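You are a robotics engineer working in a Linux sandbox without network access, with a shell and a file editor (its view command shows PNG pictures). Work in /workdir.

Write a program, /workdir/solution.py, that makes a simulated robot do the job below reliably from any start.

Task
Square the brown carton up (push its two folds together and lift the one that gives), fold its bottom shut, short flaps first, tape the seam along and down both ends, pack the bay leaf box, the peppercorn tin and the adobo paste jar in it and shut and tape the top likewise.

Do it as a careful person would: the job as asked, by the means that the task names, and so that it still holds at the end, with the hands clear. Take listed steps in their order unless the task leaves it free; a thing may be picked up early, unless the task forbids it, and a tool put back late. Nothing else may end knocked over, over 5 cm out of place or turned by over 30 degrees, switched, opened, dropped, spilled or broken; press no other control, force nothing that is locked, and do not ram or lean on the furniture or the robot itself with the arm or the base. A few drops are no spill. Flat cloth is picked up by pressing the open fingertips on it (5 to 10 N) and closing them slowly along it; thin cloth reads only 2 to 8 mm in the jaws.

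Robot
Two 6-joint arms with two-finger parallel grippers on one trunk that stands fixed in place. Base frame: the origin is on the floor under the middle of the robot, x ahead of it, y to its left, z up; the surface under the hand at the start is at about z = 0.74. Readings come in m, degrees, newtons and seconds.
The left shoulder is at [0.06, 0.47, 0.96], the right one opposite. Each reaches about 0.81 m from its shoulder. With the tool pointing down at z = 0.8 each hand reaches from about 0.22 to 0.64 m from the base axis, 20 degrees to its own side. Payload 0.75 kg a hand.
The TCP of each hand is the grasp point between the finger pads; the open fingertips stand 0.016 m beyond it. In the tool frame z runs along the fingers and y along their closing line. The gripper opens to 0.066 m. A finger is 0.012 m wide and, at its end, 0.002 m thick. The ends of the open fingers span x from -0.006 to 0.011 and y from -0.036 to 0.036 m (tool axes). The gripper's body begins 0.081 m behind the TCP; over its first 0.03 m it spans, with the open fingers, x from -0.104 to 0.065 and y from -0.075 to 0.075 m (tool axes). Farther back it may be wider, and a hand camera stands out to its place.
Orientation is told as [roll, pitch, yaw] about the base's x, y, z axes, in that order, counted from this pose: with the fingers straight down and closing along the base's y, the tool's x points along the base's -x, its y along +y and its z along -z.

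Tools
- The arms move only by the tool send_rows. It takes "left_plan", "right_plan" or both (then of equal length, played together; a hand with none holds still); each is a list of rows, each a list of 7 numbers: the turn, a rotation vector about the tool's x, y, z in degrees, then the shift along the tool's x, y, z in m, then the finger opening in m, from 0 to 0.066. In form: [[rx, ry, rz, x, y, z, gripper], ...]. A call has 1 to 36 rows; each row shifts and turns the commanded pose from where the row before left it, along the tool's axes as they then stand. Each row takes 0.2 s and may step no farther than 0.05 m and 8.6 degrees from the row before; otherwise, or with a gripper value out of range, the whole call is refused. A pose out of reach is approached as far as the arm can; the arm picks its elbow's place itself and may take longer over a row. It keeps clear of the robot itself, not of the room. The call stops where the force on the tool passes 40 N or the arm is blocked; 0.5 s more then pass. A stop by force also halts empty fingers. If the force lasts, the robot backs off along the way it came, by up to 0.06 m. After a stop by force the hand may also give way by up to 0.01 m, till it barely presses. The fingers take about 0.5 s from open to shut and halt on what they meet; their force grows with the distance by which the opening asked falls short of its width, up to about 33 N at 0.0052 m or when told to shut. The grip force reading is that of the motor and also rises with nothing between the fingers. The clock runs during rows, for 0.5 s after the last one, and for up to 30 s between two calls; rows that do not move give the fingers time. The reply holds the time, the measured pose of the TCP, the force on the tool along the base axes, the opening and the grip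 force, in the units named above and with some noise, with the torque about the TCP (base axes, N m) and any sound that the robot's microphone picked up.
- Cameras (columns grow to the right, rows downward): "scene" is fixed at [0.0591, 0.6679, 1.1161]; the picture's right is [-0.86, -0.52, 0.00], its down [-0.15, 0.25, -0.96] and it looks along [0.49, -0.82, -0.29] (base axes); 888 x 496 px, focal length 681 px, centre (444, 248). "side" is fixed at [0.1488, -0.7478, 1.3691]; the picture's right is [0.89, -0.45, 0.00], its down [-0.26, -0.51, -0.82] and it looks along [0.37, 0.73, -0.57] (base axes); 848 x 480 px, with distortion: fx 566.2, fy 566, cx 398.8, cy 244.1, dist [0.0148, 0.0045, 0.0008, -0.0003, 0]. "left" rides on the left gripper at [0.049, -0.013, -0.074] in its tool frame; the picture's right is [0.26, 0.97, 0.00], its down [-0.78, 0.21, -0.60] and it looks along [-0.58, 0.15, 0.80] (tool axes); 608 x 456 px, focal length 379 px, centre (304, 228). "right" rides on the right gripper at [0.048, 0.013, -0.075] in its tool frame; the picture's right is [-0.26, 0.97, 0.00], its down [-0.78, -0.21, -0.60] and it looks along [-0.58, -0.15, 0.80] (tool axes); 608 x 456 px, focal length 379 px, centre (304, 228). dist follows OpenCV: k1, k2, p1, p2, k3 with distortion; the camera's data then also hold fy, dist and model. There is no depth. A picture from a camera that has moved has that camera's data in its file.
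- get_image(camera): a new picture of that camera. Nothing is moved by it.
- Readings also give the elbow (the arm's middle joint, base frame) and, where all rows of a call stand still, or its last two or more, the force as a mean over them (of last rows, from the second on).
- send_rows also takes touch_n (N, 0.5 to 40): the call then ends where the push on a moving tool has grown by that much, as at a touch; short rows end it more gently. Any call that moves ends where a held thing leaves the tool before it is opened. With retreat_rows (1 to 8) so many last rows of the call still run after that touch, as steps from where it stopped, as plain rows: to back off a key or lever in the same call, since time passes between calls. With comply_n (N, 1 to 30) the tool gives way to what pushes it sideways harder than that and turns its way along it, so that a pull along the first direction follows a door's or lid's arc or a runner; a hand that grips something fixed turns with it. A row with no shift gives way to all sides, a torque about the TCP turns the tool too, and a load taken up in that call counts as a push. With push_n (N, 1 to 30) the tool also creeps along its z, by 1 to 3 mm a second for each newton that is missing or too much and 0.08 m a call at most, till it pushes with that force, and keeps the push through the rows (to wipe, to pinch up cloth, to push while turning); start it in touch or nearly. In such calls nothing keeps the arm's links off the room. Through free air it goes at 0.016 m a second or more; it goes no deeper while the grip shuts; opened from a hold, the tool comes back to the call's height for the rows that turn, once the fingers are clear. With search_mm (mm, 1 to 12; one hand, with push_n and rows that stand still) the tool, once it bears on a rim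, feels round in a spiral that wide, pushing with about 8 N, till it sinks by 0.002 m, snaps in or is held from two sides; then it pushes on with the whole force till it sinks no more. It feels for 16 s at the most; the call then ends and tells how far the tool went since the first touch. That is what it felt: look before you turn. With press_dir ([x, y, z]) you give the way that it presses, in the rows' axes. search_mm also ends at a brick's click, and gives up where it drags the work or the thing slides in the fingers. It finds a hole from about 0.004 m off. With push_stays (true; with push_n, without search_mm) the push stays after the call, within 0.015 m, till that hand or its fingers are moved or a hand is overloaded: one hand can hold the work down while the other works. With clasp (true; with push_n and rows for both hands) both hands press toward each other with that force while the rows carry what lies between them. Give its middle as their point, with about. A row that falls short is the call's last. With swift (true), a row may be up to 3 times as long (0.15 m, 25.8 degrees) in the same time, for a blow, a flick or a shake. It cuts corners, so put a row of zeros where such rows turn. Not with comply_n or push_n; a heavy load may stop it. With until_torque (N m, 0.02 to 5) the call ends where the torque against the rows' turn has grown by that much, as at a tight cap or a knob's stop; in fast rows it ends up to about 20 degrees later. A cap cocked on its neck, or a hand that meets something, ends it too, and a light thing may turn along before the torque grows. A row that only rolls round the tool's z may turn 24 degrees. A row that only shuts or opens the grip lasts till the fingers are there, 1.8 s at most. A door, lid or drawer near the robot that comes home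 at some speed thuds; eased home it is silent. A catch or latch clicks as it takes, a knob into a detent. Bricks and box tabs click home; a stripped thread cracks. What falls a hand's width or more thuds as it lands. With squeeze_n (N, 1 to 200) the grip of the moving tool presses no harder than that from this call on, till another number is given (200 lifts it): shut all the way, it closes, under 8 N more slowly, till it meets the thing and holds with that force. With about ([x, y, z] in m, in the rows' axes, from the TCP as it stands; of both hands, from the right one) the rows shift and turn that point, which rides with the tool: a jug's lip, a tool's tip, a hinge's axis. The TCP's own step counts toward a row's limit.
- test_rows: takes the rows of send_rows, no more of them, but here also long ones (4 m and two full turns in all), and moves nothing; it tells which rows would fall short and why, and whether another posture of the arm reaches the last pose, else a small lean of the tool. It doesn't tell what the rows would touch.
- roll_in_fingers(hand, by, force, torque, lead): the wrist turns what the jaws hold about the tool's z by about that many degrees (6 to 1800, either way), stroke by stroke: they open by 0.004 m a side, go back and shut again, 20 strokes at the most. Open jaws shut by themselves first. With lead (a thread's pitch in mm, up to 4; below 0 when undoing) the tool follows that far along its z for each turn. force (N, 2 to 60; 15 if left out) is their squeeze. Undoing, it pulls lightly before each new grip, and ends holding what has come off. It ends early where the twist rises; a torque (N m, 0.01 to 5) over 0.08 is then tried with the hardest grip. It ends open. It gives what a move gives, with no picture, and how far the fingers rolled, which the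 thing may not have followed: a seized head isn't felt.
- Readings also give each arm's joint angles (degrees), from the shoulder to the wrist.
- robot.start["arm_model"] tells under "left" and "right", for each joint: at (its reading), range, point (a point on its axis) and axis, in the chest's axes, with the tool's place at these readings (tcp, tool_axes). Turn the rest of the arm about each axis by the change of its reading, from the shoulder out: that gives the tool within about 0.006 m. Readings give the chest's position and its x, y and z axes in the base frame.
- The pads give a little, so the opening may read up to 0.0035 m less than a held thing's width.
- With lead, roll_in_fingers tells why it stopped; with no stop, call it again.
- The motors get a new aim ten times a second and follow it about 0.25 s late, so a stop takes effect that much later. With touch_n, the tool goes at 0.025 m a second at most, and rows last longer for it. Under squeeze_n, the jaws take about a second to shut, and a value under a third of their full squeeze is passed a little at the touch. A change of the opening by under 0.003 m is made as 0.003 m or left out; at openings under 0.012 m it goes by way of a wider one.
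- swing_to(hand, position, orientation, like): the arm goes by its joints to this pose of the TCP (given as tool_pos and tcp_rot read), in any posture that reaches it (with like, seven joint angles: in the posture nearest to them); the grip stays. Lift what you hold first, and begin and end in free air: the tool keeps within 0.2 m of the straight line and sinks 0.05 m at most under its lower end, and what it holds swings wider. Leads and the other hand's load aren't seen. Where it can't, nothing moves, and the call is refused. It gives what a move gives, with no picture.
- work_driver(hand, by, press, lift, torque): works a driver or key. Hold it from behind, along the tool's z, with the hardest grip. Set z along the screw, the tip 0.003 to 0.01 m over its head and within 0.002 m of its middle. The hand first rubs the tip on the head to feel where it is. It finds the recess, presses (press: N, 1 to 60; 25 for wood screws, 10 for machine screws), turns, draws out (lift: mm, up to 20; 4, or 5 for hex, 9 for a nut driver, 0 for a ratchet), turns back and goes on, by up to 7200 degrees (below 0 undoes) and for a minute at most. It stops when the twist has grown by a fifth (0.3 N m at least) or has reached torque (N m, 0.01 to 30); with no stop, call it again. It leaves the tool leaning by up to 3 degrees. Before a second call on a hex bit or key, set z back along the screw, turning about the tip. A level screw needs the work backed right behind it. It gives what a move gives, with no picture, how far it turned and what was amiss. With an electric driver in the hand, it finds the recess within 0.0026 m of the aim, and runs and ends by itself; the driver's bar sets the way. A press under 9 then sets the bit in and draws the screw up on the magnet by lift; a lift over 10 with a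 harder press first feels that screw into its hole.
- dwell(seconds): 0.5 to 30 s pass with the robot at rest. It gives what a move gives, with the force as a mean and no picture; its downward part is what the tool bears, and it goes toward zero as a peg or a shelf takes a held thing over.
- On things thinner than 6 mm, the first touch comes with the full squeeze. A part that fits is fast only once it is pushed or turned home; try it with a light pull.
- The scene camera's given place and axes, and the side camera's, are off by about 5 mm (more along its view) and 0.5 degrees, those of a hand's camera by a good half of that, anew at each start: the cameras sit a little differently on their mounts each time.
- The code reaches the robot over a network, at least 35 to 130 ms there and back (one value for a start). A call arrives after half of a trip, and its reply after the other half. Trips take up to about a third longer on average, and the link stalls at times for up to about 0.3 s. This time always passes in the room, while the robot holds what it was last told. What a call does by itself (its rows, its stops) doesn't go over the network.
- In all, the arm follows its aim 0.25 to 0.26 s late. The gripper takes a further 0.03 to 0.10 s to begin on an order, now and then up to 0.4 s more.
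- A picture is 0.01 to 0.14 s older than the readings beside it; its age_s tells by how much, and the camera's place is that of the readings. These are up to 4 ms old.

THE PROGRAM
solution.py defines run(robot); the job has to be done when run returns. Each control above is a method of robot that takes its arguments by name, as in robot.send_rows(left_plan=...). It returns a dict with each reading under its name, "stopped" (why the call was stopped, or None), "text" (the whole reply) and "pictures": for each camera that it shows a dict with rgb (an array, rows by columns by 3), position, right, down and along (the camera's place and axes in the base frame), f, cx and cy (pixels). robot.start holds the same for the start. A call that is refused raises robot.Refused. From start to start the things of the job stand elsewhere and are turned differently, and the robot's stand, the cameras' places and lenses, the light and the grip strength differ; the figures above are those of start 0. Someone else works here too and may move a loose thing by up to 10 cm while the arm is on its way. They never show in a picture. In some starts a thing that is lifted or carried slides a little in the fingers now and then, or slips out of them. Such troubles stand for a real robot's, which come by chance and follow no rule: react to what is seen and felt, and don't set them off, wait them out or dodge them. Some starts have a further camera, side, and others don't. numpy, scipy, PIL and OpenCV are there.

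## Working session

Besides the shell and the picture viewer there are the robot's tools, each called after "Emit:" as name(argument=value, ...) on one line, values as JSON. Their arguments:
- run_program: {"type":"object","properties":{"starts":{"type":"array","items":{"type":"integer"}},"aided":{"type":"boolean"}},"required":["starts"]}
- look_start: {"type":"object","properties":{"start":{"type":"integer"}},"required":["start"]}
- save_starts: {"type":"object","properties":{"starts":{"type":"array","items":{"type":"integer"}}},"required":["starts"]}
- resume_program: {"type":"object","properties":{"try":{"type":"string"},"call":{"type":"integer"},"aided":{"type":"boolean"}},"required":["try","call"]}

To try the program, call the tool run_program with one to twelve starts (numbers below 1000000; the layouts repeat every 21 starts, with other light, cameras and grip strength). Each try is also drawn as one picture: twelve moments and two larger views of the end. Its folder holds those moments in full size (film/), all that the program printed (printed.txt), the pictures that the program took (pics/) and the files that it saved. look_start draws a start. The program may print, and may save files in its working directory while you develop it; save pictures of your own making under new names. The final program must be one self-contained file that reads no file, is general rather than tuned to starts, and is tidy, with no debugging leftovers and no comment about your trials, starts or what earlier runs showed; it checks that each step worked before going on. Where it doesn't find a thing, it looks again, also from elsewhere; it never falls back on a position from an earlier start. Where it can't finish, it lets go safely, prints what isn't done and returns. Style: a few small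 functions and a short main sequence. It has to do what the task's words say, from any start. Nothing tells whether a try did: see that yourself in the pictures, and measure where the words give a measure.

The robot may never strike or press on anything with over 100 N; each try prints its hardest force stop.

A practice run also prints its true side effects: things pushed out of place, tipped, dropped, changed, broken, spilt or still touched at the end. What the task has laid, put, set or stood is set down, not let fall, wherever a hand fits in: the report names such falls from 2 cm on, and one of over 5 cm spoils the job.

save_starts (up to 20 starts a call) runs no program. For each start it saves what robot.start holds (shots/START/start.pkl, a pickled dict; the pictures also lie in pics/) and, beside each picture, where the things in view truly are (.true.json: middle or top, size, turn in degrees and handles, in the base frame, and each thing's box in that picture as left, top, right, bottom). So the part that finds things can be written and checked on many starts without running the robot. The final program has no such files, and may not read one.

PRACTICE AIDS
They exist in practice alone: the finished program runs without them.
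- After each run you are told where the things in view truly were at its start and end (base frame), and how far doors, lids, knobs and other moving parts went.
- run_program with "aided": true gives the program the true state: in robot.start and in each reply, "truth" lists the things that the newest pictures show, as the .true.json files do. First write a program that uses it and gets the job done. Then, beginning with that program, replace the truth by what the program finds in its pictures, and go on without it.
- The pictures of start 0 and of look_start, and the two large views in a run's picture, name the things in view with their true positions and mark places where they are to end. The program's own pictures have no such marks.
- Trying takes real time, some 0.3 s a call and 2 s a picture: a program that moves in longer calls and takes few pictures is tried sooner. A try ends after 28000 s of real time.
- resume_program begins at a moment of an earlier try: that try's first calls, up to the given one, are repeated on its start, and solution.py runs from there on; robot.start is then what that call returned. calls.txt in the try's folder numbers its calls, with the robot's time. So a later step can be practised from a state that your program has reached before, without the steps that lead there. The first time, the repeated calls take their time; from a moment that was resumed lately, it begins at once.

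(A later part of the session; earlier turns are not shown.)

Emit:
run_program(starts=[423,424,425,426,427,428,429,430,431,432], aided=true)

```text
start 423: the program ran to its end; ended at 555 s after 329 calls; force stops 0; side effects: parcel gun is still touched; picture: runs/077_start423/film.png
truly, at the start (base frame, m): brown carton middle [0.424, -0.28, 0.742], turned -86.0 degrees; bay leaf box middle [0.567, 0.053, 0.762], turned -121.0 degrees; brown carton inside top [0.38, -0.282, 0.818], turned -86.0 degrees; peppercorn tin middle [0.501, 0.099, 0.764], turned -125.0 degrees; adobo paste jar middle [0.435, 0.144, 0.764], turned -125.0 degrees; brown carton left bottom flap middle [0.337, -0.25, 0.748], turned to 0.0 degrees (shut 90.0, open 0.0); brown carton front bottom flap middle [0.336, -0.285, 0.742], turned to 0.0 degrees (shut 90.0, open 0.0); brown carton left wall middle [0.422, -0.244, 0.748], turned to 2.0 degrees (shut 90.0, open 0.0); clay pot lid middle [0.665, 0.705, 0.767], turned 90.0 degrees; brown carton left top flap middle [0.507, -0.239, 0.748], turned to 0.0 degrees (shut 90.0, open 0.0); brown carton back bottom flap middle [0.345, -0.435, 0.751], turned to 0.0 degrees (shut 90.0, open 0.0); brown carton front top flap middle [0.513, -0.274, 0.742], turned to 0.0 degrees (shut 90.0, open 0.0); brown carton back wall middle [0.434, -0.429, 0.751], turned to 178.0 degrees (shut 90.0, open 0.0); brown carton right bottom flap middle [0.351, -0.469, 0.744], turned to -0.0 degrees (shut 90.0, open 0.0); brown carton right wall middle [0.436, -0.464, 0.744], turned to 2.0 degrees (shut 90.0, open 0.0); brown carton back top flap middle [0.522, -0.424, 0.751], turned to 0.0 degrees (shut 90.0, open 0.0)
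truly, at the end (base frame, m): brown carton middle [0.333, -0.12, 0.866], turned -94.0 degrees; bay leaf box middle [0.57, 0.059, 0.762], turned -119.0 degrees; brown carton inside top [0.41, -0.125, 0.911], turned -94.0 degrees; peppercorn tin middle [0.503, 0.103, 0.764], turned -123.0 degrees; adobo paste jar middle [0.437, 0.147, 0.764], turned -123.0 degrees; red tape gun middle [0.314, -0.365, 0.797], turned 32.0 degrees; brown carton right bottom flap middle [0.402, -0.237, 0.951], turned to 0.0 degrees (shut 90.0, open 0.0); brown carton front bottom flap middle [0.333, -0.12, 0.955], turned to 0.0 degrees (shut 90.0, open 0.0); brown carton right wall middle [0.402, -0.237, 0.866], turned to 89.8 degrees (shut 90.0, open 0.0); brown carton right top flap middle [0.402, -0.236, 0.782], turned to 1.4 degrees (shut 90.0, open 0.0)
truly, parts that move: brown carton left bottom flap turns from 90 (shut) to 0 (open) degrees: 0 at the start, 0 to 0 on the way, -0 at the end; brown carton front bottom flap turns from 90 (shut) to 0 (open) degrees: 0 at the start, 0 to 0 on the way, 0 at the end; brown carton left wall turns from 90 (shut) to 0 (open) degrees: 2 at the start, 2 to 135 on the way, 89.9 at the end; brown carton left top flap turns from 90 (shut) to 0 (open) degrees: 0 at the start, 0 to 3.7 on the way, 1.2 at the end; brown carton back bottom flap turns from 90 (shut) to 0 (open) degrees: 0 at the start, 0 to 0 on the way, 0 at the end; brown carton front top flap turns from 90 (shut) to 0 (open) degrees: 0 at the start, 0 to 0.1 on the way, 0.1 at the end; brown carton back wall turns from 90 (shut) to 0 (open) degrees: 178 at the start, 45 to 178 on the way, 90.1 at the end; brown carton right bottom flap turns from 90 (shut) to 0 (open) degrees: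 -0 at the start, -0 to -0 on the way, 0 at the end
Stopped, as the right hand cannot reach [ 0.09  -0.502  1.152]. Not done: step; step; step; step; step; step; step; step
Not cleared away, as the left hand cannot reach [0.316 0.404 1.252]
Not cleared away, as the right hand cannot reach [ 0.09  -0.502  1.152]
Not cleared away, as the left hand cannot reach [0.316 0.404 1.252]

start 424: the program ran to its end; ended at 727 s after 459 calls; force stops 0; side effects: parcel gun on the floor; picture: runs/077_start424/film.png
truly, at the start (base frame, m): brown carton middle [0.532, -0.163, 0.742], turned -94.0 degrees; bay leaf box middle [0.541, 0.068, 0.762], turned -149.0 degrees; brown carton inside top [0.487, -0.16, 0.818], turned -94.0 degrees; peppercorn tin middle [0.505, 0.14, 0.764], turned -153.0 degrees; adobo paste jar middle [0.468, 0.211, 0.764], turned -153.0 degrees; brown carton back bottom flap middle [0.433, -0.307, 0.751], turned to 0.0 degrees (shut 90.0, open 0.0); brown carton back wall middle [0.522, -0.313, 0.751], turned to 178.0 degrees (shut 90.0, open 0.0); brown carton front bottom flap middle [0.443, -0.157, 0.742], turned to 0.0 degrees (shut 90.0, open 0.0); brown carton left bottom flap middle [0.449, -0.123, 0.748], turned to 0.0 degrees (shut 90.0, open 0.0); brown carton left wall middle [0.534, -0.128, 0.748], turned to 2.0 degrees (shut 90.0, open 0.0); brown carton back top flap middle [0.611, -0.319, 0.751], turned to 0.0 degrees (shut 90.0, open 0.0); pink tray middle [0.505, 0.14, 0.747], turned -153.0 degrees; brown carton front top flap middle [0.62, -0.169, 0.742], turned to 0.0 degrees (shut 90.0, open 0.0); brown carton left top flap middle [0.619, -0.134, 0.748], turned to 0.0 degrees (shut 90.0, open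 0.0); leaflet middle [0.768, -0.166, 0.873], turned -91.0 degrees; red tape gun middle [0.527, -0.549, 0.769], turned 1.0 degrees
truly, at the end (base frame, m): brown carton middle [0.339, -0.078, 0.866], turned -106.0 degrees; bay leaf box middle [0.542, 0.071, 0.762], turned -148.0 degrees; brown carton inside top [0.413, -0.099, 0.911], turned -106.0 degrees; peppercorn tin middle [0.505, 0.142, 0.764], turned -152.0 degrees; adobo paste jar middle [0.468, 0.212, 0.764], turned -152.0 degrees; brown carton right bottom flap middle [0.38, -0.212, 0.951], turned to 0.0 degrees (shut 90.0, open 0.0); brown carton back bottom flap middle [0.483, -0.132, 0.955], turned to 0.0 degrees (shut 90.0, open 0.0); brown carton right wall middle [0.38, -0.212, 0.866], turned to 85.1 degrees (shut 90.0, open 0.0); brown carton back wall middle [0.483, -0.132, 0.866], turned to 94.9 degrees (shut 90.0, open 0.0); brown carton front bottom flap middle [0.339, -0.078, 0.955], turned to 0.0 degrees (shut 90.0, open 0.0); brown carton right top flap middle [0.38, -0.212, 0.782], turned to 0.6 degrees (shut 90.0, open 0.0); brown carton left bottom flap middle [0.442, 0.003, 0.951], turned to -0.0 degrees (shut 90.0, open 0.0)
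truly, parts that move: brown carton back bottom flap turns from 90 (shut) to 0 (open) degrees: 0 at the start, 0 to 0 on the way, 0 at the end; brown carton back wall turns from 90 (shut) to 0 (open) degrees: 178 at the start, 45 to 178 on the way, 94.9 at the end; brown carton front bottom flap turns from 90 (shut) to 0 (open) degrees: 0 at the start, 0 to 0 on the way, 0 at the end; brown carton left bottom flap turns from 90 (shut) to 0 (open) degrees: 0 at the start, 0 to 0 on the way, -0 at the end; brown carton left wall turns from 90 (shut) to 0 (open) degrees: 2 at the start, 2 to 135 on the way, 85.1 at the end; brown carton back top flap turns from 90 (shut) to 0 (open) degrees: 0 at the start, 0 to 0.8 on the way, 0.8 at the end; brown carton front top flap turns from 90 (shut) to 0 (open) degrees: 0 at the start, -0.2 to 0 on the way, -0 at the end; brown carton left top flap turns from 90 (shut) to 0 (open) degrees: 0 at the start, 0 to 1.4 on the way, 1.4 at the end
Stopped, as the left hand cannot reach [0.21  0.278 1.347]. Not done: step; step; step; step; step
Not cleared away, as the left hand cannot reach [0.21  0.278 1.347]
Not cleared away, as the tape gun was not found
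Not cleared away, as the left hand cannot reach [0.207 0.281 1.348]

start 425: the program ran to its end; ended at 318 s after 191 calls; force stops 0; side effects: none; picture: runs/077_start425/film.png
truly, at the start (base frame, m): brown carton middle [0.338, -0.145, 0.742], turned -60.0 degrees; bay leaf box middle [0.334, 0.192, 0.762], turned 59.0 degrees; brown carton inside top [0.3, -0.167, 0.818], turned -60.0 degrees; peppercorn tin middle [0.399, 0.146, 0.764], turned 55.0 degrees; adobo paste jar middle [0.464, 0.1, 0.764], turned 55.0 degrees; brown carton left wall middle [0.321, -0.115, 0.748], turned to 2.0 degrees (shut 90.0, open 0.0); brown carton left bottom flap middle [0.247, -0.157, 0.748], turned to 0.0 degrees (shut 90.0, open 0.0); brown carton front bottom flap middle [0.261, -0.189, 0.742], turned to 0.0 degrees (shut 90.0, open 0.0); brown carton left top flap middle [0.395, -0.073, 0.748], turned to 0.0 degrees (shut 90.0, open 0.0); pink tray middle [0.399, 0.146, 0.747], turned 55.0 degrees; brown carton front top flap middle [0.416, -0.101, 0.742], turned to 0.0 degrees (shut 90.0, open 0.0); brown carton back wall middle [0.413, -0.275, 0.751], turned to 178.0 degrees (shut 90.0, open 0.0); brown carton back bottom flap middle [0.335, -0.319, 0.751], turned to 0.0 degrees (shut 90.0, open 0.0); brown carton back top flap middle [0.49, -0.232, 0.751], turned to 0.0 degrees (shut 90.0, open 0.0); brown carton right wall middle [0.43, -0.306, 0.744], turned to 2.0 degrees (shut 90.0, open 0.0); brown carton right bottom flap middle [0.356, -0.348, 0.744], turned to -0.0 degrees (shut 90.0, open 0.0)
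truly, at the end (base frame, m): brown carton middle [0.336, -0.114, 0.866], turned -103.0 degrees; bay leaf box middle [0.334, 0.192, 0.762], turned 59.0 degrees; brown carton inside top [0.411, -0.131, 0.911], turned -103.0 degrees; peppercorn tin middle [0.399, 0.146, 0.764], turned 55.0 degrees; adobo paste jar middle [0.464, 0.1, 0.764], turned 55.0 degrees; brown carton left bottom flap middle [0.436, -0.022, 0.951], turned to -0.0 degrees (shut 90.0, open 0.0); brown carton front bottom flap middle [0.336, -0.114, 0.955], turned to 0.0 degrees (shut 90.0, open 0.0); brown carton back bottom flap middle [0.487, -0.147, 0.955], turned to 0.0 degrees (shut 90.0, open 0.0); brown carton left wall middle [0.436, -0.022, 0.866], turned to 90.4 degrees (shut 90.0, open 0.0); red tape gun middle [0.292, -0.634, 0.767], turned 113.0 degrees; brown carton right bottom flap middle [0.387, -0.24, 0.951], turned to 0.0 degrees (shut 90.0, open 0.0); brown carton back wall middle [0.487, -0.147, 0.866], turned to 89.6 degrees (shut 90.0, open 0.0)
truly, parts that move: brown carton left wall turns from 90 (shut) to 0 (open) degrees: 2 at the start, 2 to 135 on the way, 90.4 at the end; brown carton left bottom flap turns from 90 (shut) to 0 (open) degrees: 0 at the start, 0 to 0 on the way, -0 at the end; brown carton front bottom flap turns from 90 (shut) to 0 (open) degrees: 0 at the start, 0 to 0 on the way, 0 at the end; brown carton left top flap turns from 90 (shut) to 0 (open) degrees: 0 at the start, 0 to 0 on the way, 0 at the end; brown carton front top flap turns from 90 (shut) to 0 (open) degrees: 0 at the start, 0 to 0 on the way, 0 at the end; brown carton back wall turns from 90 (shut) to 0 (open) degrees: 178 at the start, 45 to 178 on the way, 89.6 at the end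; brown carton back bottom flap turns from 90 (shut) to 0 (open) degrees: 0 at the start, 0 to 0 on the way, 0 at the end; brown carton back top flap turns from 90 (shut) to 0 (open) degrees: 0 at the start, 0 to 0.6 on the way, 0.6 at the end
Stopped, as the right hand cannot reach [ 0.347 -0.602  1.154]. Not done: step; step; step; step; step; step; step; step; step; step; step
Not cleared away, as the right hand cannot reach [ 0.347 -0.602  1.154]
Not cleared away, as the tape gun was not found
Not cleared away, as the right hand cannot reach [ 0.348 -0.603  1.164]

start 426: the program ran to its end; ended at 624 s after 453 calls; force stops 1, the hardest at 45 N; side effects: none; picture: runs/077_start426/film.png
truly, at the start (base frame, m): brown carton middle [0.397, -0.098, 0.742], turned -81.0 degrees; bay leaf box middle [0.381, 0.252, 0.762], turned 76.0 degrees; brown carton inside top [0.353, -0.105, 0.818], turned -81.0 degrees; peppercorn tin middle [0.457, 0.227, 0.764], turned 72.0 degrees; adobo paste jar middle [0.533, 0.201, 0.764], turned 72.0 degrees; brown carton left bottom flap middle [0.308, -0.077, 0.748], turned to 0.0 degrees (shut 90.0, open 0.0); brown carton front bottom flap middle [0.31, -0.112, 0.742], turned to 0.0 degrees (shut 90.0, open 0.0); pink tray middle [0.457, 0.227, 0.747], turned 72.0 degrees; brown carton left wall middle [0.392, -0.063, 0.748], turned to 2.0 degrees (shut 90.0, open 0.0); brown carton back bottom flap middle [0.334, -0.26, 0.751], turned to 0.0 degrees (shut 90.0, open 0.0); brown carton back wall middle [0.422, -0.245, 0.751], turned to 178.0 degrees (shut 90.0, open 0.0); brown carton left top flap middle [0.476, -0.049, 0.748], turned to 0.0 degrees (shut 90.0, open 0.0); brown carton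 front top flap middle [0.485, -0.083, 0.742], turned to 0.0 degrees (shut 90.0, open 0.0); brown carton back top flap middle [0.509, -0.231, 0.751], turned to 0.0 degrees (shut 90.0, open 0.0); leaflet middle [0.68, -0.208, 0.873], turned -92.0 degrees
truly, at the end (base frame, m): brown carton middle [0.231, -0.044, 0.866], turned -105.0 degrees; bay leaf box middle [0.381, 0.252, 0.762], turned 76.0 degrees; brown carton inside top [0.305, -0.064, 0.911], turned -105.0 degrees; peppercorn tin middle [0.457, 0.227, 0.764], turned 72.0 degrees; adobo paste jar middle [0.533, 0.201, 0.764], turned 72.0 degrees; brown carton back bottom flap middle [0.377, -0.087, 0.955], turned to 1.3 degrees (shut 90.0, open 0.0); brown carton right bottom flap middle [0.275, -0.174, 0.951], turned to -0.0 degrees (shut 90.0, open 0.0); brown carton left bottom flap middle [0.334, 0.042, 0.951], turned to 0.0 degrees (shut 90.0, open 0.0); brown carton front bottom flap middle [0.231, -0.044, 0.955], turned to -0.0 degrees (shut 90.0, open 0.0); brown carton back wall middle [0.378, -0.087, 0.866], turned to 91.6 degrees (shut 90.0, open 0.0); brown carton right wall middle [0.275, -0.174, 0.866], turned to 88.4 degrees (shut 90.0, open 0.0); brown carton left wall middle [0.334, 0.042, 0.866], turned to 88.4 degrees (shut 90.0, open 0.0); brown carton back top flap middle [0.377, -0.087, 0.778], turned to 1.5 degrees (shut 90.0, open 0.0); brown carton right top flap middle [0.275, -0.173, 0.782], turned to 0.8 degrees (shut 90.0, open 0.0); brown carton front top flap middle [0.232, -0.044, 0.778], turned to 1.4 degrees (shut 90.0, open 0.0); brown carton left top flap middle [0.334, 0.042, 0.782], turned to 0.1 degrees (shut 90.0, open 0.0)
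truly, parts that move: brown carton left bottom flap turns from 90 (shut) to 0 (open) degrees: 0 at the start, 0 to 0 on the way, 0 at the end; brown carton front bottom flap turns from 90 (shut) to 0 (open) degrees: 0 at the start, 0 to 0 on the way, -0 at the end; brown carton left wall turns from 90 (shut) to 0 (open) degrees: 2 at the start, 2 to 135 on the way, 88.4 at the end; brown carton back bottom flap turns from 90 (shut) to 0 (open) degrees: 0 at the start, 0 to 1.9 on the way, 1.3 at the end; brown carton back wall turns from 90 (shut) to 0 (open) degrees: 178 at the start, 45 to 178 on the way, 91.6 at the end; brown carton left top flap turns from 90 (shut) to 0 (open) degrees: 0 at the start, 0 to 0.1 on the way, 0.1 at the end; brown carton front top flap turns from 90 (shut) to 0 (open) degrees: 0 at the start, 0 to 1.9 on the way, 1.4 at the end; brown carton back top flap turns from 90 (shut) to 0 (open) degrees: 0 at the start, -1.4 to 2 on the way, 1.5 at the end
Stopped, as the tape gun was not found. Not done: step; step; step; step
Not cleared away, as the tape gun was not found

start 427: the program ran to its end; ended at 452 s after 285 calls; force stops 0; side effects: none; picture: runs/077_start427/film.png
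truly, at the start (base frame, m): brown carton middle [0.499, -0.201, 0.742], turned -119.0 degrees; bay leaf box middle [0.582, 0.125, 0.762], turned -79.0 degrees; brown carton inside top [0.46, -0.179, 0.818], turned -119.0 degrees; peppercorn tin middle [0.502, 0.114, 0.764], turned -83.0 degrees; adobo paste jar middle [0.423, 0.104, 0.764], turned -83.0 degrees; pink tray middle [0.502, 0.114, 0.747], turned -83.0 degrees; brown carton front bottom flap middle [0.422, -0.157, 0.742], turned to 0.0 degrees (shut 90.0, open 0.0); brown carton left bottom flap middle [0.442, -0.129, 0.748], turned to 0.0 degrees (shut 90.0, open 0.0); brown carton back bottom flap middle [0.348, -0.288, 0.751], turned to 0.0 degrees (shut 90.0, open 0.0); brown carton right bottom flap middle [0.334, -0.32, 0.744], turned to -0.0 degrees (shut 90.0, open 0.0); brown carton left wall middle [0.516, -0.17, 0.748], turned to 2.0 degrees (shut 90.0, open 0.0); brown carton back wall middle [0.425, -0.331, 0.751], turned to 178.0 degrees (shut 90.0, open 0.0); brown carton right wall middle [0.408, -0.362, 0.744], turned to 2.0 degrees (shut 90.0, open 0.0); brown carton left top flap middle [0.59, -0.212, 0.748], turned to 0.0 degrees (shut 90.0, open 0.0); brown carton front top flap middle [0.576, -0.245, 0.742], turned to 0.0 degrees (shut 90.0, open 0.0); brown carton back top flap middle [0.502, -0.375, 0.751], turned to 0.0 degrees (shut 90.0, open 0.0)
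truly, at the end (base frame, m): brown carton middle [0.337, -0.133, 0.866], turned -103.0 degrees; bay leaf box middle [0.582, 0.125, 0.762], turned -79.0 degrees; brown carton inside top [0.411, -0.15, 0.911], turned -103.0 degrees; peppercorn tin middle [0.502, 0.115, 0.764], turned -83.0 degrees; adobo paste jar middle [0.423, 0.104, 0.764], turned -83.0 degrees; brown carton left bottom flap middle [0.437, -0.041, 0.951], turned to -0.0 degrees (shut 90.0, open 0.0); brown carton front bottom flap middle [0.337, -0.133, 0.955], turned to 0.1 degrees (shut 90.0, open 0.0); red tape gun middle [0.393, -0.467, 0.767], turned 127.0 degrees; brown carton left wall middle [0.437, -0.041, 0.866], turned to 90.3 degrees (shut 90.0, open 0.0); brown carton back bottom flap middle [0.486, -0.167, 0.955], turned to 0.4 degrees (shut 90.0, open 0.0); brown carton right bottom flap middle [0.386, -0.259, 0.951], turned to -0.0 degrees (shut 90.0, open 0.0); brown carton right wall middle [0.386, -0.259, 0.866], turned to 90.3 degrees (shut 90.0, open 0.0); brown carton back wall middle [0.486, -0.167, 0.866], turned to 89.7 degrees (shut 90.0, open 0.0); brown carton left top flap middle [0.437, -0.042, 0.782], turned to 1.4 degrees (shut 90.0, open 0.0)
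truly, parts that move: brown carton front bottom flap turns from 90 (shut) to 0 (open) degrees: 0 at the start, 0 to 0.1 on the way, 0.1 at the end; brown carton left bottom flap turns from 90 (shut) to 0 (open) degrees: 0 at the start, 0 to 0 on the way, -0 at the end; brown carton back bottom flap turns from 90 (shut) to 0 (open) degrees: 0 at the start, 0 to 0.4 on the way, 0.4 at the end; brown carton right bottom flap turns from 90 (shut) to 0 (open) degrees: -0 at the start, -0 to -0 on the way, -0 at the end; brown carton left wall turns from 90 (shut) to 0 (open) degrees: 2 at the start, 2 to 135 on the way, 90.3 at the end; brown carton back wall turns from 90 (shut) to 0 (open) degrees: 178 at the start, 45 to 178 on the way, 89.7 at the end; brown carton right wall turns from 90 (shut) to 0 (open) degrees: 2 at the start, 2 to 135 on the way, 90.3 at the end; brown carton left top flap turns from 90 (shut) to 0 (open) degrees: 0 at the start, 0 to 3.4 on the way, 1.4 at the end
Stopped, as the tape gun has moved. Not done: step; step; step; step; step; step; step; step; step; step
Not cleared away, as the tape gun has moved

start 428: the program ran to its end; ended at 341 s after 209 calls; force stops 0; side effects: none; picture: runs/077_start428/film.png
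truly, at the start (base frame, m): brown carton middle [0.445, -0.145, 0.742], turned -90.0 degrees; bay leaf box middle [0.371, 0.211, 0.762], turned 16.0 degrees; brown carton inside top [0.4, -0.145, 0.818], turned -90.0 degrees; peppercorn tin middle [0.387, 0.133, 0.764], turned 12.0 degrees; adobo paste jar middle [0.403, 0.055, 0.764], turned 12.0 degrees; brown carton left bottom flap middle [0.36, -0.11, 0.748], turned to 0.0 degrees (shut 90.0, open 0.0); brown carton front bottom flap middle [0.356, -0.145, 0.742], turned to 0.0 degrees (shut 90.0, open 0.0); brown carton left wall middle [0.445, -0.11, 0.748], turned to 2.0 degrees (shut 90.0, open 0.0); brown carton back bottom flap middle [0.356, -0.295, 0.751], turned to 0.0 degrees (shut 90.0, open 0.0); brown carton back wall middle [0.445, -0.295, 0.751], turned to 178.0 degrees (shut 90.0, open 0.0); brown carton left top flap middle [0.53, -0.11, 0.748], turned to 0.0 degrees (shut 90.0, open 0.0); brown carton right bottom flap middle [0.36, -0.33, 0.744], turned to -0.0 degrees (shut 90.0, open 0.0); brown carton front top flap middle [0.534, -0.145, 0.742], turned to 0.0 degrees (shut 90.0, open 0.0); brown carton right wall middle [0.445, -0.33, 0.744], turned to 2.0 degrees (shut 90.0, open 0.0); pink tray middle [0.387, 0.133, 0.747], turned 12.0 degrees; brown carton back top flap middle [0.534, -0.295, 0.751], turned to 0.0 degrees (shut 90.0, open 0.0)
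truly, at the end (base frame, m): brown carton middle [0.347, -0.116, 0.866], turned -98.0 degrees; bay leaf box middle [0.371, 0.211, 0.762], turned 16.0 degrees; brown carton inside top [0.423, -0.126, 0.911], turned -98.0 degrees; peppercorn tin middle [0.387, 0.133, 0.764], turned 12.0 degrees; adobo paste jar middle [0.403, 0.055, 0.764], turned 12.0 degrees; brown carton left bottom flap middle [0.438, -0.016, 0.951], turned to 0.0 degrees (shut 90.0, open 0.0); brown carton front bottom flap middle [0.347, -0.116, 0.955], turned to 0.0 degrees (shut 90.0, open 0.0); brown carton back bottom flap middle [0.499, -0.137, 0.955], turned to 0.3 degrees (shut 90.0, open 0.0); brown carton left wall middle [0.438, -0.016, 0.866], turned to 89.7 degrees (shut 90.0, open 0.0); red tape gun middle [0.295, -0.634, 0.767], turned 116.0 degrees; brown carton right bottom flap middle [0.408, -0.237, 0.951], turned to -0.0 degrees (shut 90.0, open 0.0); brown carton back wall middle [0.499, -0.137, 0.866], turned to 90.3 degrees (shut 90.0, open 0.0); brown carton left top flap middle [0.438, -0.017, 0.782], turned to 1.5 degrees (shut 90.0, open 0.0)
truly, parts that move: brown carton left bottom flap turns from 90 (shut) to 0 (open) degrees: 0 at the start, 0 to 0 on the way, 0 at the end; brown carton front bottom flap turns from 90 (shut) to 0 (open) degrees: 0 at the start, 0 to 0.1 on the way, 0 at the end; brown carton left wall turns from 90 (shut) to 0 (open) degrees: 2 at the start, 2 to 135 on the way, 89.7 at the end; brown carton back bottom flap turns from 90 (shut) to 0 (open) degrees: 0 at the start, 0 to 0.3 on the way, 0.3 at the end; brown carton back wall turns from 90 (shut) to 0 (open) degrees: 178 at the start, 45 to 178 on the way, 90.3 at the end; brown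 carton left top flap turns from 90 (shut) to 0 (open) degrees: 0 at the start, 0 to 1.5 on the way, 1.5 at the end; brown carton right bottom flap turns from 90 (shut) to 0 (open) degrees: -0 at the start, -0 to -0 on the way, -0 at the end; brown carton front top flap turns from 90 (shut) to 0 (open) degrees: 0 at the start, 0 to 0.3 on the way, 0.3 at the end
Stopped, as the right hand cannot reach [ 0.356 -0.595  1.162]. Not done: step; step; step; step; step; step; step; step; step; step; step
Not cleared away, as the right hand cannot reach [ 0.356 -0.595  1.162]
Not cleared away, as the tape gun was not found
Not cleared away, as the right hand cannot reach [ 0.357 -0.595  1.16 ]

start 429: the program ran to its end; ended at 752 s after 454 calls; force stops 0; side effects: none; picture: runs/077_start429/film.png
truly, at the start (base frame, m): brown carton middle [0.45, -0.248, 0.742], turned -82.0 degrees; bay leaf box middle [0.448, 0.02, 0.762], turned 112.0 degrees; brown carton inside top [0.406, -0.254, 0.818], turned -82.0 degrees; peppercorn tin middle [0.524, 0.044, 0.764], turned 108.0 degrees; adobo paste jar middle [0.6, 0.068, 0.764], turned 108.0 degrees; brown carton front bottom flap middle [0.362, -0.259, 0.742], turned to 0.0 degrees (shut 90.0, open 0.0); brown carton left bottom flap middle [0.361, -0.224, 0.748], turned to 0.0 degrees (shut 90.0, open 0.0); brown carton back bottom flap middle [0.382, -0.408, 0.751], turned to 0.0 degrees (shut 90.0, open 0.0); brown carton back wall middle [0.47, -0.396, 0.751], turned to 178.0 degrees (shut 90.0, open 0.0); brown carton left wall middle [0.446, -0.213, 0.748], turned to 2.0 degrees (shut 90.0, open 0.0); brown carton front top flap middle [0.538, -0.236, 0.742], turned to 0.0 degrees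 (shut 90.0, open 0.0); brown carton left top flap middle [0.53, -0.202, 0.748], turned to 0.0 degrees (shut 90.0, open 0.0); brown carton back top flap middle [0.558, -0.385, 0.751], turned to 0.0 degrees (shut 90.0, open 0.0); red tape gun middle [0.454, -0.59, 0.769], turned 6.0 degrees; leaflet middle [0.755, -0.367, 0.873], turned -94.0 degrees; clay pot lid middle [0.715, 0.705, 0.767], turned 90.0 degrees
truly, at the end (base frame, m): brown carton middle [0.315, -0.131, 0.871], turned -100.0 degrees; bay leaf box middle [0.45, 0.024, 0.762], turned 111.0 degrees; brown carton inside top [0.39, -0.147, 0.916], turned -100.0 degrees; peppercorn tin middle [0.527, 0.048, 0.764], turned 107.0 degrees; adobo paste jar middle [0.603, 0.071, 0.764], turned 107.0 degrees; brown carton right bottom flap middle [0.369, -0.263, 0.951], turned to -0.0 degrees (shut 90.0, open 0.0); brown carton back bottom flap middle [0.464, -0.17, 0.96], turned to 0.0 degrees (shut 90.0, open 0.0); leaflet middle [0.755, -0.367, 0.873], turned -94.0 degrees; brown carton right wall middle [0.37, -0.259, 0.866], turned to 87.0 degrees (shut 90.0, open 0.0); brown carton back wall middle [0.465, -0.166, 0.871], turned to 93.0 degrees (shut 90.0, open 0.0)
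truly, parts that move: brown carton front bottom flap turns from 90 (shut) to 0 (open) degrees: 0 at the start, 0 to 0 on the way, 0 at the end; brown carton left bottom flap turns from 90 (shut) to 0 (open) degrees: 0 at the start, 0 to 0 on the way, 0 at the end; brown carton back bottom flap turns from 90 (shut) to 0 (open) degrees: 0 at the start, 0 to 0 on the way, 0 at the end; brown carton back wall turns from 90 (shut) to 0 (open) degrees: 178 at the start, 45 to 178 on the way, 93 at the end; brown carton left wall turns from 90 (shut) to 0 (open) degrees: 2 at the start, 2 to 135 on the way, 87 at the end; brown carton front top flap turns from 90 (shut) to 0 (open) degrees: 0 at the start, 0 to 0.7 on the way, 0.7 at the end; brown carton left top flap turns from 90 (shut) to 0 (open) degrees: 0 at the start, 0 to 0.6 on the way, 0.6 at the end; brown carton back top flap turns from 90 (shut) to 0 (open) degrees: 0 at the start, -0.2 to 0 on the way, -0.2 at the end
Stopped, as the left hand cannot reach [0.345 0.432 1.23 ]. Not done: step; step; step; step; step
Not cleared away, as the left hand cannot reach [0.345 0.432 1.23 ]
Not cleared away, as the tape gun was not found
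Not cleared away, as the left hand cannot reach [0.345 0.432 1.229]

start 430: the program ran to its end; ended at 449 s after 289 calls; force stops 0; side effects: none; picture: runs/077_start430/film.png
truly, at the start (base frame, m): brown carton middle [0.423, -0.038, 0.742], turned -91.0 degrees; bay leaf box middle [0.579, 0.196, 0.762], turned -166.0 degrees; brown carton inside top [0.379, -0.037, 0.818], turned -91.0 degrees; peppercorn tin middle [0.565, 0.275, 0.764], turned -170.0 degrees; adobo paste jar middle [0.55, 0.353, 0.764], turned -170.0 degrees; brown carton left bottom flap middle [0.339, -0.001, 0.748], turned to 0.0 degrees (shut 90.0, open 0.0); brown carton front bottom flap middle [0.335, -0.036, 0.742], turned to 0.0 degrees (shut 90.0, open 0.0); brown carton back bottom flap middle [0.332, -0.186, 0.751], turned to 0.0 degrees (shut 90.0, open 0.0); brown carton left wall middle [0.424, -0.003, 0.748], turned to 2.0 degrees (shut 90.0, open 0.0); brown carton back wall middle [0.421, -0.188, 0.751], turned to 178.0 degrees (shut 90.0, open 0.0); brown carton left top flap middle [0.509, -0.004, 0.748], turned to 0.0 degrees (shut 90.0, open 0.0); brown carton front top flap middle [0.512, -0.039, 0.742], turned to 0.0 degrees (shut 90.0, open 0.0); brown carton back top flap middle [0.51, -0.189, 0.751], turned to 0.0 degrees (shut 90.0, open 0.0); pink tray middle [0.565, 0.275, 0.747], turned -170.0 degrees
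truly, at the end (base frame, m): brown carton middle [0.329, -0.145, 0.866], turned -100.0 degrees; bay leaf box middle [0.579, 0.196, 0.762], turned -166.0 degrees; brown carton inside top [0.405, -0.158, 0.911], turned -100.0 degrees; peppercorn tin middle [0.565, 0.275, 0.764], turned -170.0 degrees; adobo paste jar middle [0.55, 0.353, 0.764], turned -170.0 degrees; red tape gun middle [0.332, -0.648, 0.767], turned 118.0 degrees; brown carton right wall middle [0.386, -0.27, 0.866], turned to 88.7 degrees (shut 90.0, open 0.0); brown carton right bottom flap middle [0.386, -0.27, 0.951], turned to -0.0 degrees (shut 90.0, open 0.0); brown carton right top flap middle [0.386, -0.269, 0.782], turned to 1.2 degrees (shut 90.0, open 0.0); brown carton front bottom flap middle [0.329, -0.145, 0.955], turned to 0.0 degrees (shut 90.0, open 0.0); brown carton front top flap middle [0.33, -0.145, 0.778], turned to 0.6 degrees (shut 90.0, open 0.0); brown carton back wall middle [0.48, -0.175, 0.866], turned to 91.3 degrees (shut 90.0, open 0.0); brown carton back bottom flap middle [0.48, -0.175, 0.955], turned to 0.0 degrees (shut 90.0, open 0.0); brown carton back top flap middle [0.48, -0.175, 0.778], turned to 0.2 degrees (shut 90.0, open 0.0)
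truly, parts that move: brown carton left bottom flap turns from 90 (shut) to 0 (open) degrees: 0 at the start, 0 to 0 on the way, 0 at the end; brown carton front bottom flap turns from 90 (shut) to 0 (open) degrees: 0 at the start, 0 to 0 on the way, 0 at the end; brown carton back bottom flap turns from 90 (shut) to 0 (open) degrees: 0 at the start, 0 to 0 on the way, 0 at the end; brown carton left wall turns from 90 (shut) to 0 (open) degrees: 2 at the start, 2 to 135 on the way, 88.7 at the end; brown carton back wall turns from 90 (shut) to 0 (open) degrees: 178 at the start, 45 to 178 on the way, 91.3 at the end; brown carton left top flap turns from 90 (shut) to 0 (open) degrees: 0 at the start, 0 to 0 on the way, 0 at the end; brown carton front top flap turns from 90 (shut) to 0 (open) degrees: 0 at the start, 0 to 0.6 on the way, 0.6 at the end; brown carton back top flap turns from 90 (shut) to 0 (open) degrees: 0 at the start, 0 to 0.2 on the way, 0.2 at the end
Stopped, as the left hand cannot reach [0.203 0.3   1.358]. Not done: step; step; step; step; step; step; step; step; step; step; step
Not cleared away, as the left hand cannot reach [0.203 0.3   1.358]
Not cleared away, as the tape gun has moved
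Not cleared away, as the left hand cannot reach [0.202 0.3   1.358]

start 431: the program ran to its end; ended at 469 s after 297 calls; force stops 0; side effects: parcel gun on the floor; picture: runs/077_start431/film.png
truly, at the start (base frame, m): brown carton middle [0.478, -0.206, 0.742], turned -101.0 degrees; bay leaf box middle [0.469, 0.128, 0.762], turned 79.0 degrees; brown carton inside top [0.434, -0.197, 0.818], turned -101.0 degrees; peppercorn tin middle [0.546, 0.107, 0.764], turned 75.0 degrees; adobo paste jar middle [0.623, 0.086, 0.764], turned 75.0 degrees; brown carton back wall middle [0.448, -0.353, 0.751], turned to 178.0 degrees (shut 90.0, open 0.0); brown carton back bottom flap middle [0.361, -0.335, 0.751], turned to 0.0 degrees (shut 90.0, open 0.0); brown carton front bottom flap middle [0.391, -0.188, 0.742], turned to 0.0 degrees (shut 90.0, open 0.0); brown carton right wall middle [0.441, -0.387, 0.744], turned to 2.0 degrees (shut 90.0, open 0.0); brown carton right bottom flap middle [0.358, -0.37, 0.744], turned to -0.0 degrees (shut 90.0, open 0.0); brown carton left wall middle [0.485, -0.171, 0.748], turned to 2.0 degrees (shut 90.0, open 0.0); brown carton left bottom flap middle [0.402, -0.155, 0.748], turned to 0.0 degrees (shut 90.0, open 0.0); brown carton back top flap middle [0.535, -0.37, 0.751], turned to 0.0 degrees (shut 90.0, open 0.0); brown carton front top flap middle [0.565, -0.223, 0.742], turned to 0.0 degrees (shut 90.0, open 0.0); brown carton right top flap middle [0.525, -0.404, 0.744], turned to -0.0 degrees (shut 90.0, open 0.0); brown carton left top flap middle [0.568, -0.188, 0.748], turned to 0.0 degrees (shut 90.0, open 0.0)
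truly, at the end (base frame, m): brown carton middle [0.346, -0.095, 0.866], turned -104.0 degrees; bay leaf box middle [0.469, 0.128, 0.762], turned 79.0 degrees; brown carton inside top [0.42, -0.114, 0.911], turned -104.0 degrees; peppercorn tin middle [0.546, 0.107, 0.764], turned 75.0 degrees; adobo paste jar middle [0.623, 0.086, 0.764], turned 75.0 degrees; brown carton right bottom flap middle [0.393, -0.222, 0.951], turned to -0.0 degrees (shut 90.0, open 0.0); brown carton back bottom flap middle [0.495, -0.132, 0.955], turned to 0.4 degrees (shut 90.0, open 0.0); brown carton right wall middle [0.393, -0.222, 0.866], turned to 90.4 degrees (shut 90.0, open 0.0); brown carton front bottom flap middle [0.346, -0.095, 0.955], turned to 0.0 degrees (shut 90.0, open 0.0); brown carton back wall middle [0.495, -0.132, 0.866], turned to 89.6 degrees (shut 90.0, open 0.0); brown carton right top flap middle [0.393, -0.222, 0.782], turned to 0.7 degrees (shut 90.0, open 0.0); leaflet middle [0.769, -0.306, 0.873], turned -84.0 degrees
truly, parts that move: brown carton back wall turns from 90 (shut) to 0 (open) degrees: 178 at the start, 45 to 178 on the way, 89.6 at the end; brown carton back bottom flap turns from 90 (shut) to 0 (open) degrees: 0 at the start, 0 to 0.4 on the way, 0.4 at the end; brown carton front bottom flap turns from 90 (shut) to 0 (open) degrees: 0 at the start, 0 to 0 on the way, 0 at the end; brown carton right wall turns from 90 (shut) to 0 (open) degrees: 2 at the start, 2 to 135 on the way, 90.4 at the end; brown carton right bottom flap turns from 90 (shut) to 0 (open) degrees: -0 at the start, -0 to -0 on the way, -0 at the end; brown carton left wall turns from 90 (shut) to 0 (open) degrees: 2 at the start, 2 to 135 on the way, 90.4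 at the end; brown carton left bottom flap turns from 90 (shut) to 0 (open) degrees: 0 at the start, 0 to 0 on the way, -0 at the end; brown carton back top flap turns from 90 (shut) to 0 (open) degrees: 0 at the start, 0 to 1.3 on the way, 1.2 at the end
Stopped, as the left hand cannot reach [0.217 0.284 1.342]. Not done: step; step; step; step; step; step; step; step; step; step; step
Not cleared away, as the left hand cannot reach [0.217 0.284 1.342]
Not cleared away, as the tape gun was not found
Not cleared away, as the left hand cannot reach [0.216 0.285 1.342]

start 432: the program ran to its end; ended at 675 s after 429 calls; force stops 0; side effects: none; picture: runs/077_start432/film.png
truly, at the start (base frame, m): brown carton middle [0.495, -0.234, 0.742], turned -100.0 degrees; bay leaf box middle [0.56, 0.159, 0.762], turned -58.0 degrees; brown carton inside top [0.451, -0.227, 0.818], turned -100.0 degrees; peppercorn tin middle [0.489, 0.121, 0.764], turned -62.0 degrees; adobo paste jar middle [0.419, 0.083, 0.764], turned -62.0 degrees; pink tray middle [0.489, 0.121, 0.747], turned -62.0 degrees; brown carton front bottom flap middle [0.408, -0.219, 0.742], turned to 0.0 degrees (shut 90.0, open 0.0); brown carton left bottom flap middle [0.417, -0.185, 0.748], turned to 0.0 degrees (shut 90.0, open 0.0); brown carton back bottom flap middle [0.383, -0.367, 0.751], turned to 0.0 degrees (shut 90.0, open 0.0); brown carton right bottom flap middle [0.381, -0.403, 0.744], turned to -0.0 degrees (shut 90.0, open 0.0); brown carton left wall middle [0.501, -0.2, 0.748], turned to 2.0 degrees (shut 90.0, open 0.0); brown carton back wall middle [0.47, -0.382, 0.751], turned to 178.0 degrees (shut 90.0, open 0.0); brown carton right wall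 middle [0.465, -0.417, 0.744], turned to 2.0 degrees (shut 90.0, open 0.0); brown carton left top flap middle [0.585, -0.214, 0.748], turned to 0.0 degrees (shut 90.0, open 0.0); brown carton front top flap middle [0.583, -0.249, 0.742], turned to 0.0 degrees (shut 90.0, open 0.0); brown carton back top flap middle [0.558, -0.397, 0.751], turned to 0.0 degrees (shut 90.0, open 0.0)
truly, at the end (base frame, m): brown carton middle [0.335, -0.126, 0.866], turned -100.0 degrees; bay leaf box middle [0.56, 0.16, 0.762], turned -58.0 degrees; brown carton inside top [0.41, -0.139, 0.911], turned -100.0 degrees; peppercorn tin middle [0.489, 0.122, 0.764], turned -62.0 degrees; adobo paste jar middle [0.419, 0.084, 0.764], turned -62.0 degrees; brown carton right bottom flap middle [0.391, -0.25, 0.951], turned to -0.1 degrees (shut 90.0, open 0.0); brown carton right wall middle [0.392, -0.25, 0.866], turned to 89.4 degrees (shut 90.0, open 0.0); red tape gun middle [0.413, -0.46, 0.767], turned 111.0 degrees; brown carton back bottom flap middle [0.486, -0.153, 0.955], turned to 0.5 degrees (shut 90.0, open 0.0); brown carton front bottom flap middle [0.335, -0.126, 0.955], turned to 0.0 degrees (shut 90.0, open 0.0)
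truly, parts that move: brown carton front bottom flap turns from 90 (shut) to 0 (open) degrees: 0 at the start, 0 to 0 on the way, 0 at the end; brown carton left bottom flap turns from 90 (shut) to 0 (open) degrees: 0 at the start, 0 to 0 on the way, 0 at the end; brown carton back bottom flap turns from 90 (shut) to 0 (open) degrees: 0 at the start, 0 to 0.5 on the way, 0.5 at the end; brown carton right bottom flap turns from 90 (shut) to 0 (open) degrees: -0 at the start, -0.1 to -0 on the way, -0.1 at the end; brown carton left wall turns from 90 (shut) to 0 (open) degrees: 2 at the start, 2 to 135 on the way, 89.4 at the end; brown carton back wall turns from 90 (shut) to 0 (open) degrees: 178 at the start, 45 to 178 on the way, 90.6 at the end; brown carton right wall turns from 90 (shut) to 0 (open) degrees: 2 at the start, 2 to 135 on the way, 89.4 at the end; brown carton left top flap turns from 90 (shut) to 0 (open) degrees: 0 at the start, 0 to 0 on the way, 0 at the end
Stopped, as the left hand cannot reach [0.246 0.267 1.322]. Not done: step; step; step; step; step
Not cleared away, as the left hand cannot reach [0.246 0.267 1.322]
Not cleared away, as the tape gun was not found
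Not cleared away, as the left hand cannot reach [0.245 0.268 1.322]
```

```bash
cd /workdir && for d in runs/077_*; do echo "== ${d##*start}"; grep -E "DROP|STATE|TROUBLE|hanging|standing|laid" $d/log.txt | sed -e 's/l:e.*r:e/r:e/; s/ w [0-9.]* b .* | / | /; s/; the commanded pose is now the measured one//' | awk '!(p==$0){print} {p=$0}' | cut -c1-135 | awk '/DROP/{f=1} f' | head -16; done
```

```text
== 423
   DROP lean 0 rim [ 0.408 -0.185  0.917] -98 front 0.29 back 0.59
   STATE fell [0.364, -0.635, 0.769] 44.0 0 
   STATE lie 0 [0.364, -0.635, 0.769] 44.0 0 
[163] laid t=295 r:e-0/-3/1 F-2/0/9 o22 | 415/-669/769 -10/0 in hand -39/17/1 
   STATE parked [0.415, -0.669, 0.769] -10.0 0 
   DROP lean 7 rim [ 0.408 -0.185  0.917] -98 front 0.29 back 0.59
   STATE fell [0.426, -0.384, 0.827] 77.0 90 
   STATE lie 2 [0.426, -0.384, 0.827] 77.0 90 
   STATE lie 2 [0.311, -0.365, 0.798] 32.0 156 
   STATE lie 1 [0.312, -0.365, 0.798] 32.0 156 
TROUBLE the right hand fell short @ ['withdraw', 'find_fallen', 'turn_gun_over', 'go', 'move']
   STATE lie 1 [0.313, -0.365, 0.798] 32.0 157 
   STATE lie 1 [0.313, -0.365, 0.797] 32.0 157 
TROUBLE the right hand fell short @ ['withdraw', 'find_fallen', 'turn_gun_over', 'go', 'move']
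   STATE lie 2 [0.314, -0.365, 0.797] 32.0 157 
   STATE notfound [0.314, -0.365, 0.797] 32.0 157 
== 424
   DROP lean 15 rim [ 0.408 -0.184  0.917] -96 front 0.29 back 0.68
   STATE fell [0.417, -0.474, 0.767] 119.0 176 
   STATE lie 3 [0.414, -0.477, 0.768] 119.0 174 
   STATE lie 1 [0.413, -0.478, 0.767] 119.0 174 
[169] hanging t=316 r:e-2/-1/4 F-11/4/-11 o22 | 468/-584/939 123/96 in hand 18/21/144 
[172] standing t=322 r:e-0/-1/7 F1/-1/2 o22 | 531/-619/892 -7/80 in hand 47/21/139 
[174] laid t=330 r:e2/-5/3 F-5/2/7 o22 | 436/-621/772 1/5 in hand -132/20/0 
   STATE lie 0 [0.434, -0.622, 0.769] 1.0 0 
[201] laid t=365 r:e0/-1/-1 F-0/-0/7 o22 | 530/-654/769 1/0 in hand -51/19/-1 
   STATE parked [0.53, -0.654, 0.769] 1.0 0 
   DROP lean 0 rim [ 0.408 -0.184  0.917] -96 front 0.29 back 0.68
   STATE fell [0.411, -0.55, 0.769] 77.0 0 
   STATE lie 0 [0.411, -0.55, 0.769] 77.0 0 
TROUBLE stopped in row 10 (right hand): the held thing left the tool @ ['back', 'fetch_gun', 'bring_round', 'travel', 'move']
   STATE lie 2 [0.411, -0.682, 0.788] 23.0 90 
   STATE lie 0 [0.445, -0.801, 0.769] 1.0 0 
== 425
   DROP lean 7 rim [ 0.409 -0.189  0.917] -99 front 0.18 back 0.59
   STATE fell [0.292, -0.634, 0.767] 113.0 176 
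   STATE lie 0 [0.292, -0.634, 0.767] 113.0 176 
   STATE notfound [0.292, -0.634, 0.767] 113.0 176 
TROUBLE the tape gun was not found @ ['withdraw', 'find_fallen', 'search', 'search']
TROUBLE the right hand cannot reach [ 0.347 -0.602  1.154] @ ['withdraw', 'move', 'steps', 'solve']
   STATE notfound [0.292, -0.634, 0.767] 113.0 176 
== 426
   DROP lean 0 rim [ 0.414 -0.188  0.917] -98 front 0.25 back 0.58
   STATE fell [0.469, -0.523, 0.769] 75.0 0 
   STATE lie 0 [0.469, -0.523, 0.769] 75.0 0 
[177] laid t=294 r:e0/-1/4 F-2/0/22 o22 | 427/-654/769 0/0 in hand -53/19/4 
   STATE parked [0.427, -0.654, 0.769] 0.0 0 
   DROP lean 7 rim [ 0.414 -0.188  0.917] -98 front 0.25 back 0.58
   STATE fell [0.526, -0.604, 0.769] 73.0 0 
   STATE lie 0 [0.526, -0.604, 0.769] 73.0 0 
[239] laid t=386 r:e-1/1/-1 F-2/2/12 o22 | 425/-652/769 0/0 in hand -52/19/-1 
   STATE parked [0.425, -0.652, 0.769] 0.0 0 
   DROP lean 15 rim [ 0.414 -0.188  0.917] -98 front 0.25 back 0.58
   STATE fell [0.394, -0.491, 0.767] 112.0 176 
   STATE lie 0 [0.388, -0.495, 0.767] 111.0 176 
   STATE lie 0 [0.386, -0.498, 0.767] 110.0 176 
TROUBLE the tape gun has moved @ ['back', 'fetch_gun', 'take_gun', 'hover_over']
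   STATE notfound [0.376, -0.505, 0.767] 108.0 176 old
== 427
   DROP lean 15 rim [ 0.409 -0.187  0.917] -99 front 0.26 back 0.67
   STATE fell [0.393, -0.467, 0.767] 127.0 176 
   STATE lie 0 [0.393, -0.467, 0.767] 127.0 176 
TROUBLE the tape gun has moved @ ['back', 'fetch_gun', 'take_gun', 'hover_over']
== 428
   DROP lean 7 rim [ 0.409 -0.186  0.917] -97 front 0.29 back 0.59
   STATE fell [0.306, -0.622, 0.767] 119.0 176 
   STATE lie 0 [0.305, -0.625, 0.767] 118.0 176 
   STATE notfound [0.298, -0.63, 0.768] 117.0 174 
TROUBLE the tape gun was not found @ ['withdraw', 'find_fallen', 'search', 'search']
TROUBLE the right hand cannot reach [ 0.356 -0.595  1.162] @ ['withdraw', 'move', 'steps', 'solve']
   STATE notfound [0.295, -0.634, 0.767] 116.0 175 
== 429
   DROP lean 0 rim [ 0.383 -0.208  0.917] -97 front 0.29 back 0.63
   STATE fell [0.415, -0.646, 0.769] 61.0 0 
   STATE lie 2 [0.415, -0.646, 0.769] 61.0 0 
   STATE lie 0 [0.415, -0.646, 0.769] 61.0 0 
[202] laid t=364 r:e1/-1/-1 F2/-2/7 o22 | 454/-655/769 5/0 in hand -41/17/-1 
   STATE parked [0.454, -0.655, 0.769] 5.0 0 
   DROP lean 7 rim [ 0.383 -0.208  0.917] -97 front 0.29 back 0.63
   STATE fell [0.341, -0.669, 0.789] 93.0 90 
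   STATE lie 2 [0.341, -0.669, 0.789] 93.0 90 
   STATE lie 0 [0.47, -0.67, 0.769] 70.0 0 
[282] laid t=483 r:e1/-2/2 F-4/0/13 o22 | 454/-655/769 6/0 in hand -42/18/2 
   STATE parked [0.454, -0.655, 0.769] 6.0 0 
   DROP lean 15 rim [ 0.383 -0.208  0.917] -97 front 0.29 back 0.63
   STATE fell [0.386, -0.484, 0.767] 105.0 174 
   STATE lie 1 [0.38, -0.489, 0.767] 104.0 176 
   STATE notfound [0.371, -0.493, 0.767] 103.0 175 
== 430
   DROP lean 15 rim [ 0.407 -0.183  0.917] -98 front 0.29 back 0.57
   STATE fell [0.37, -0.6, 0.767] 126.0 176 
   STATE notfound [0.363, -0.608, 0.768] 125.0 174 
TROUBLE the tape gun was not found @ ['withdraw', 'find_fallen', 'search', 'search']
   STATE notfound [0.36, -0.614, 0.767] 124.0 176 
TROUBLE the tape gun was not found @ ['withdraw', 'find_fallen', 'search', 'search']
   STATE notfound [0.355, -0.62, 0.767] 122.0 176 
TROUBLE the tape gun was not found @ ['withdraw', 'find_fallen', 'search', 'search']
   STATE notfound [0.349, -0.627, 0.768] 122.0 174 
TROUBLE the tape gun was not found @ ['withdraw', 'find_fallen', 'search', 'search']
   STATE notfound [0.344, -0.633, 0.767] 120.0 175 
TROUBLE the tape gun was not found @ ['withdraw', 'find_fallen', 'search', 'search']
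   STATE notfound [0.339, -0.639, 0.767] 119.0 175 
TROUBLE the tape gun was not found @ ['withdraw', 'find_fallen', 'search', 'search']
   STATE notfound [0.334, -0.644, 0.767] 118.0 175 
TROUBLE the tape gun was not found @ ['withdraw', 'find_fallen', 'search', 'search']
== 431
   DROP lean 7 rim [ 0.41  -0.186  0.917] -99 front 0.29 back 0.63
   STATE fell [0.403, -0.392, 1.043] -178.0 82 old
   STATE notfound [0.403, -0.392, 1.043] -178.0 82 old
TROUBLE the tape gun was not found @ ['withdraw', 'find_fallen', 'search', 'search']
   STATE notfound [0.403, -0.392, 1.043] -178.0 82 old
TROUBLE the tape gun was not found @ ['withdraw', 'find_fallen', 'search', 'search']
   STATE notfound [0.403, -0.392, 1.043] -178.0 82 old
TROUBLE the tape gun was not found @ ['withdraw', 'find_fallen', 'search', 'search']
   STATE notfound [0.403, -0.392, 1.043] -178.0 82 old
TROUBLE the tape gun was not found @ ['withdraw', 'find_fallen', 'search', 'search']
   STATE notfound [0.403, -0.392, 1.043] -178.0 82 old
TROUBLE the tape gun was not found @ ['withdraw', 'find_fallen', 'search', 'search']
   STATE notfound [0.403, -0.392, 1.043] -178.0 82 old
TROUBLE the tape gun was not found @ ['withdraw', 'find_fallen', 'search', 'search']
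   STATE notfound [0.403, -0.392, 1.043] -178.0 82 old
TROUBLE the tape gun was not found @ ['withdraw', 'find_fallen', 'search', 'search']
== 432
   DROP lean 0 rim [ 0.407 -0.185  0.917] -97 front 0.29 back 0.65
   STATE fell [0.377, -0.387, 1.046] -123.0 89 old
   STATE lie 1 [0.432, -0.656, 0.769] 62.0 0 
   STATE lie 0 [0.432, -0.656, 0.769] 62.0 0 
[204] laid t=345 r:e0/0/-1 F2/-2/5 o22 | 427/-669/769 -5/0 in hand -45/17/-1 
   STATE parked [0.427, -0.669, 0.769] -5.0 0 
   DROP lean 7 rim [ 0.407 -0.185  0.917] -97 front 0.29 back 0.65
   STATE fell [0.323, -0.575, 0.767] 112.0 175 
   STATE lie 1 [0.317, -0.58, 0.767] 111.0 174 
   STATE lie 1 [0.312, -0.584, 0.768] 110.0 174 
[260] hanging t=435 r:e-2/1/1 F-0/0/-10 o22 | 364/-711/930 -83/89 in hand -3/18/150 
[263] standing t=442 r:e1/-1/10 F4/-2/7 o22 | 531/-631/890 -23/81 in hand 54/10/142 
[265] laid t=450 r:e-0/-4/2 F-7/4/8 o22 | 435/-626/773 -1/6 in hand -133/16/-1 
   STATE lie 0 [0.434, -0.626, 0.769] 0.0 0 
[292] laid t=485 r:e-1/-0/-0 F-1/0/12 o22 | 426/-668/769 -5/0 in hand -45/17/-0 
   STATE parked [0.426, -0.668, 0.769] -5.0 0 
```

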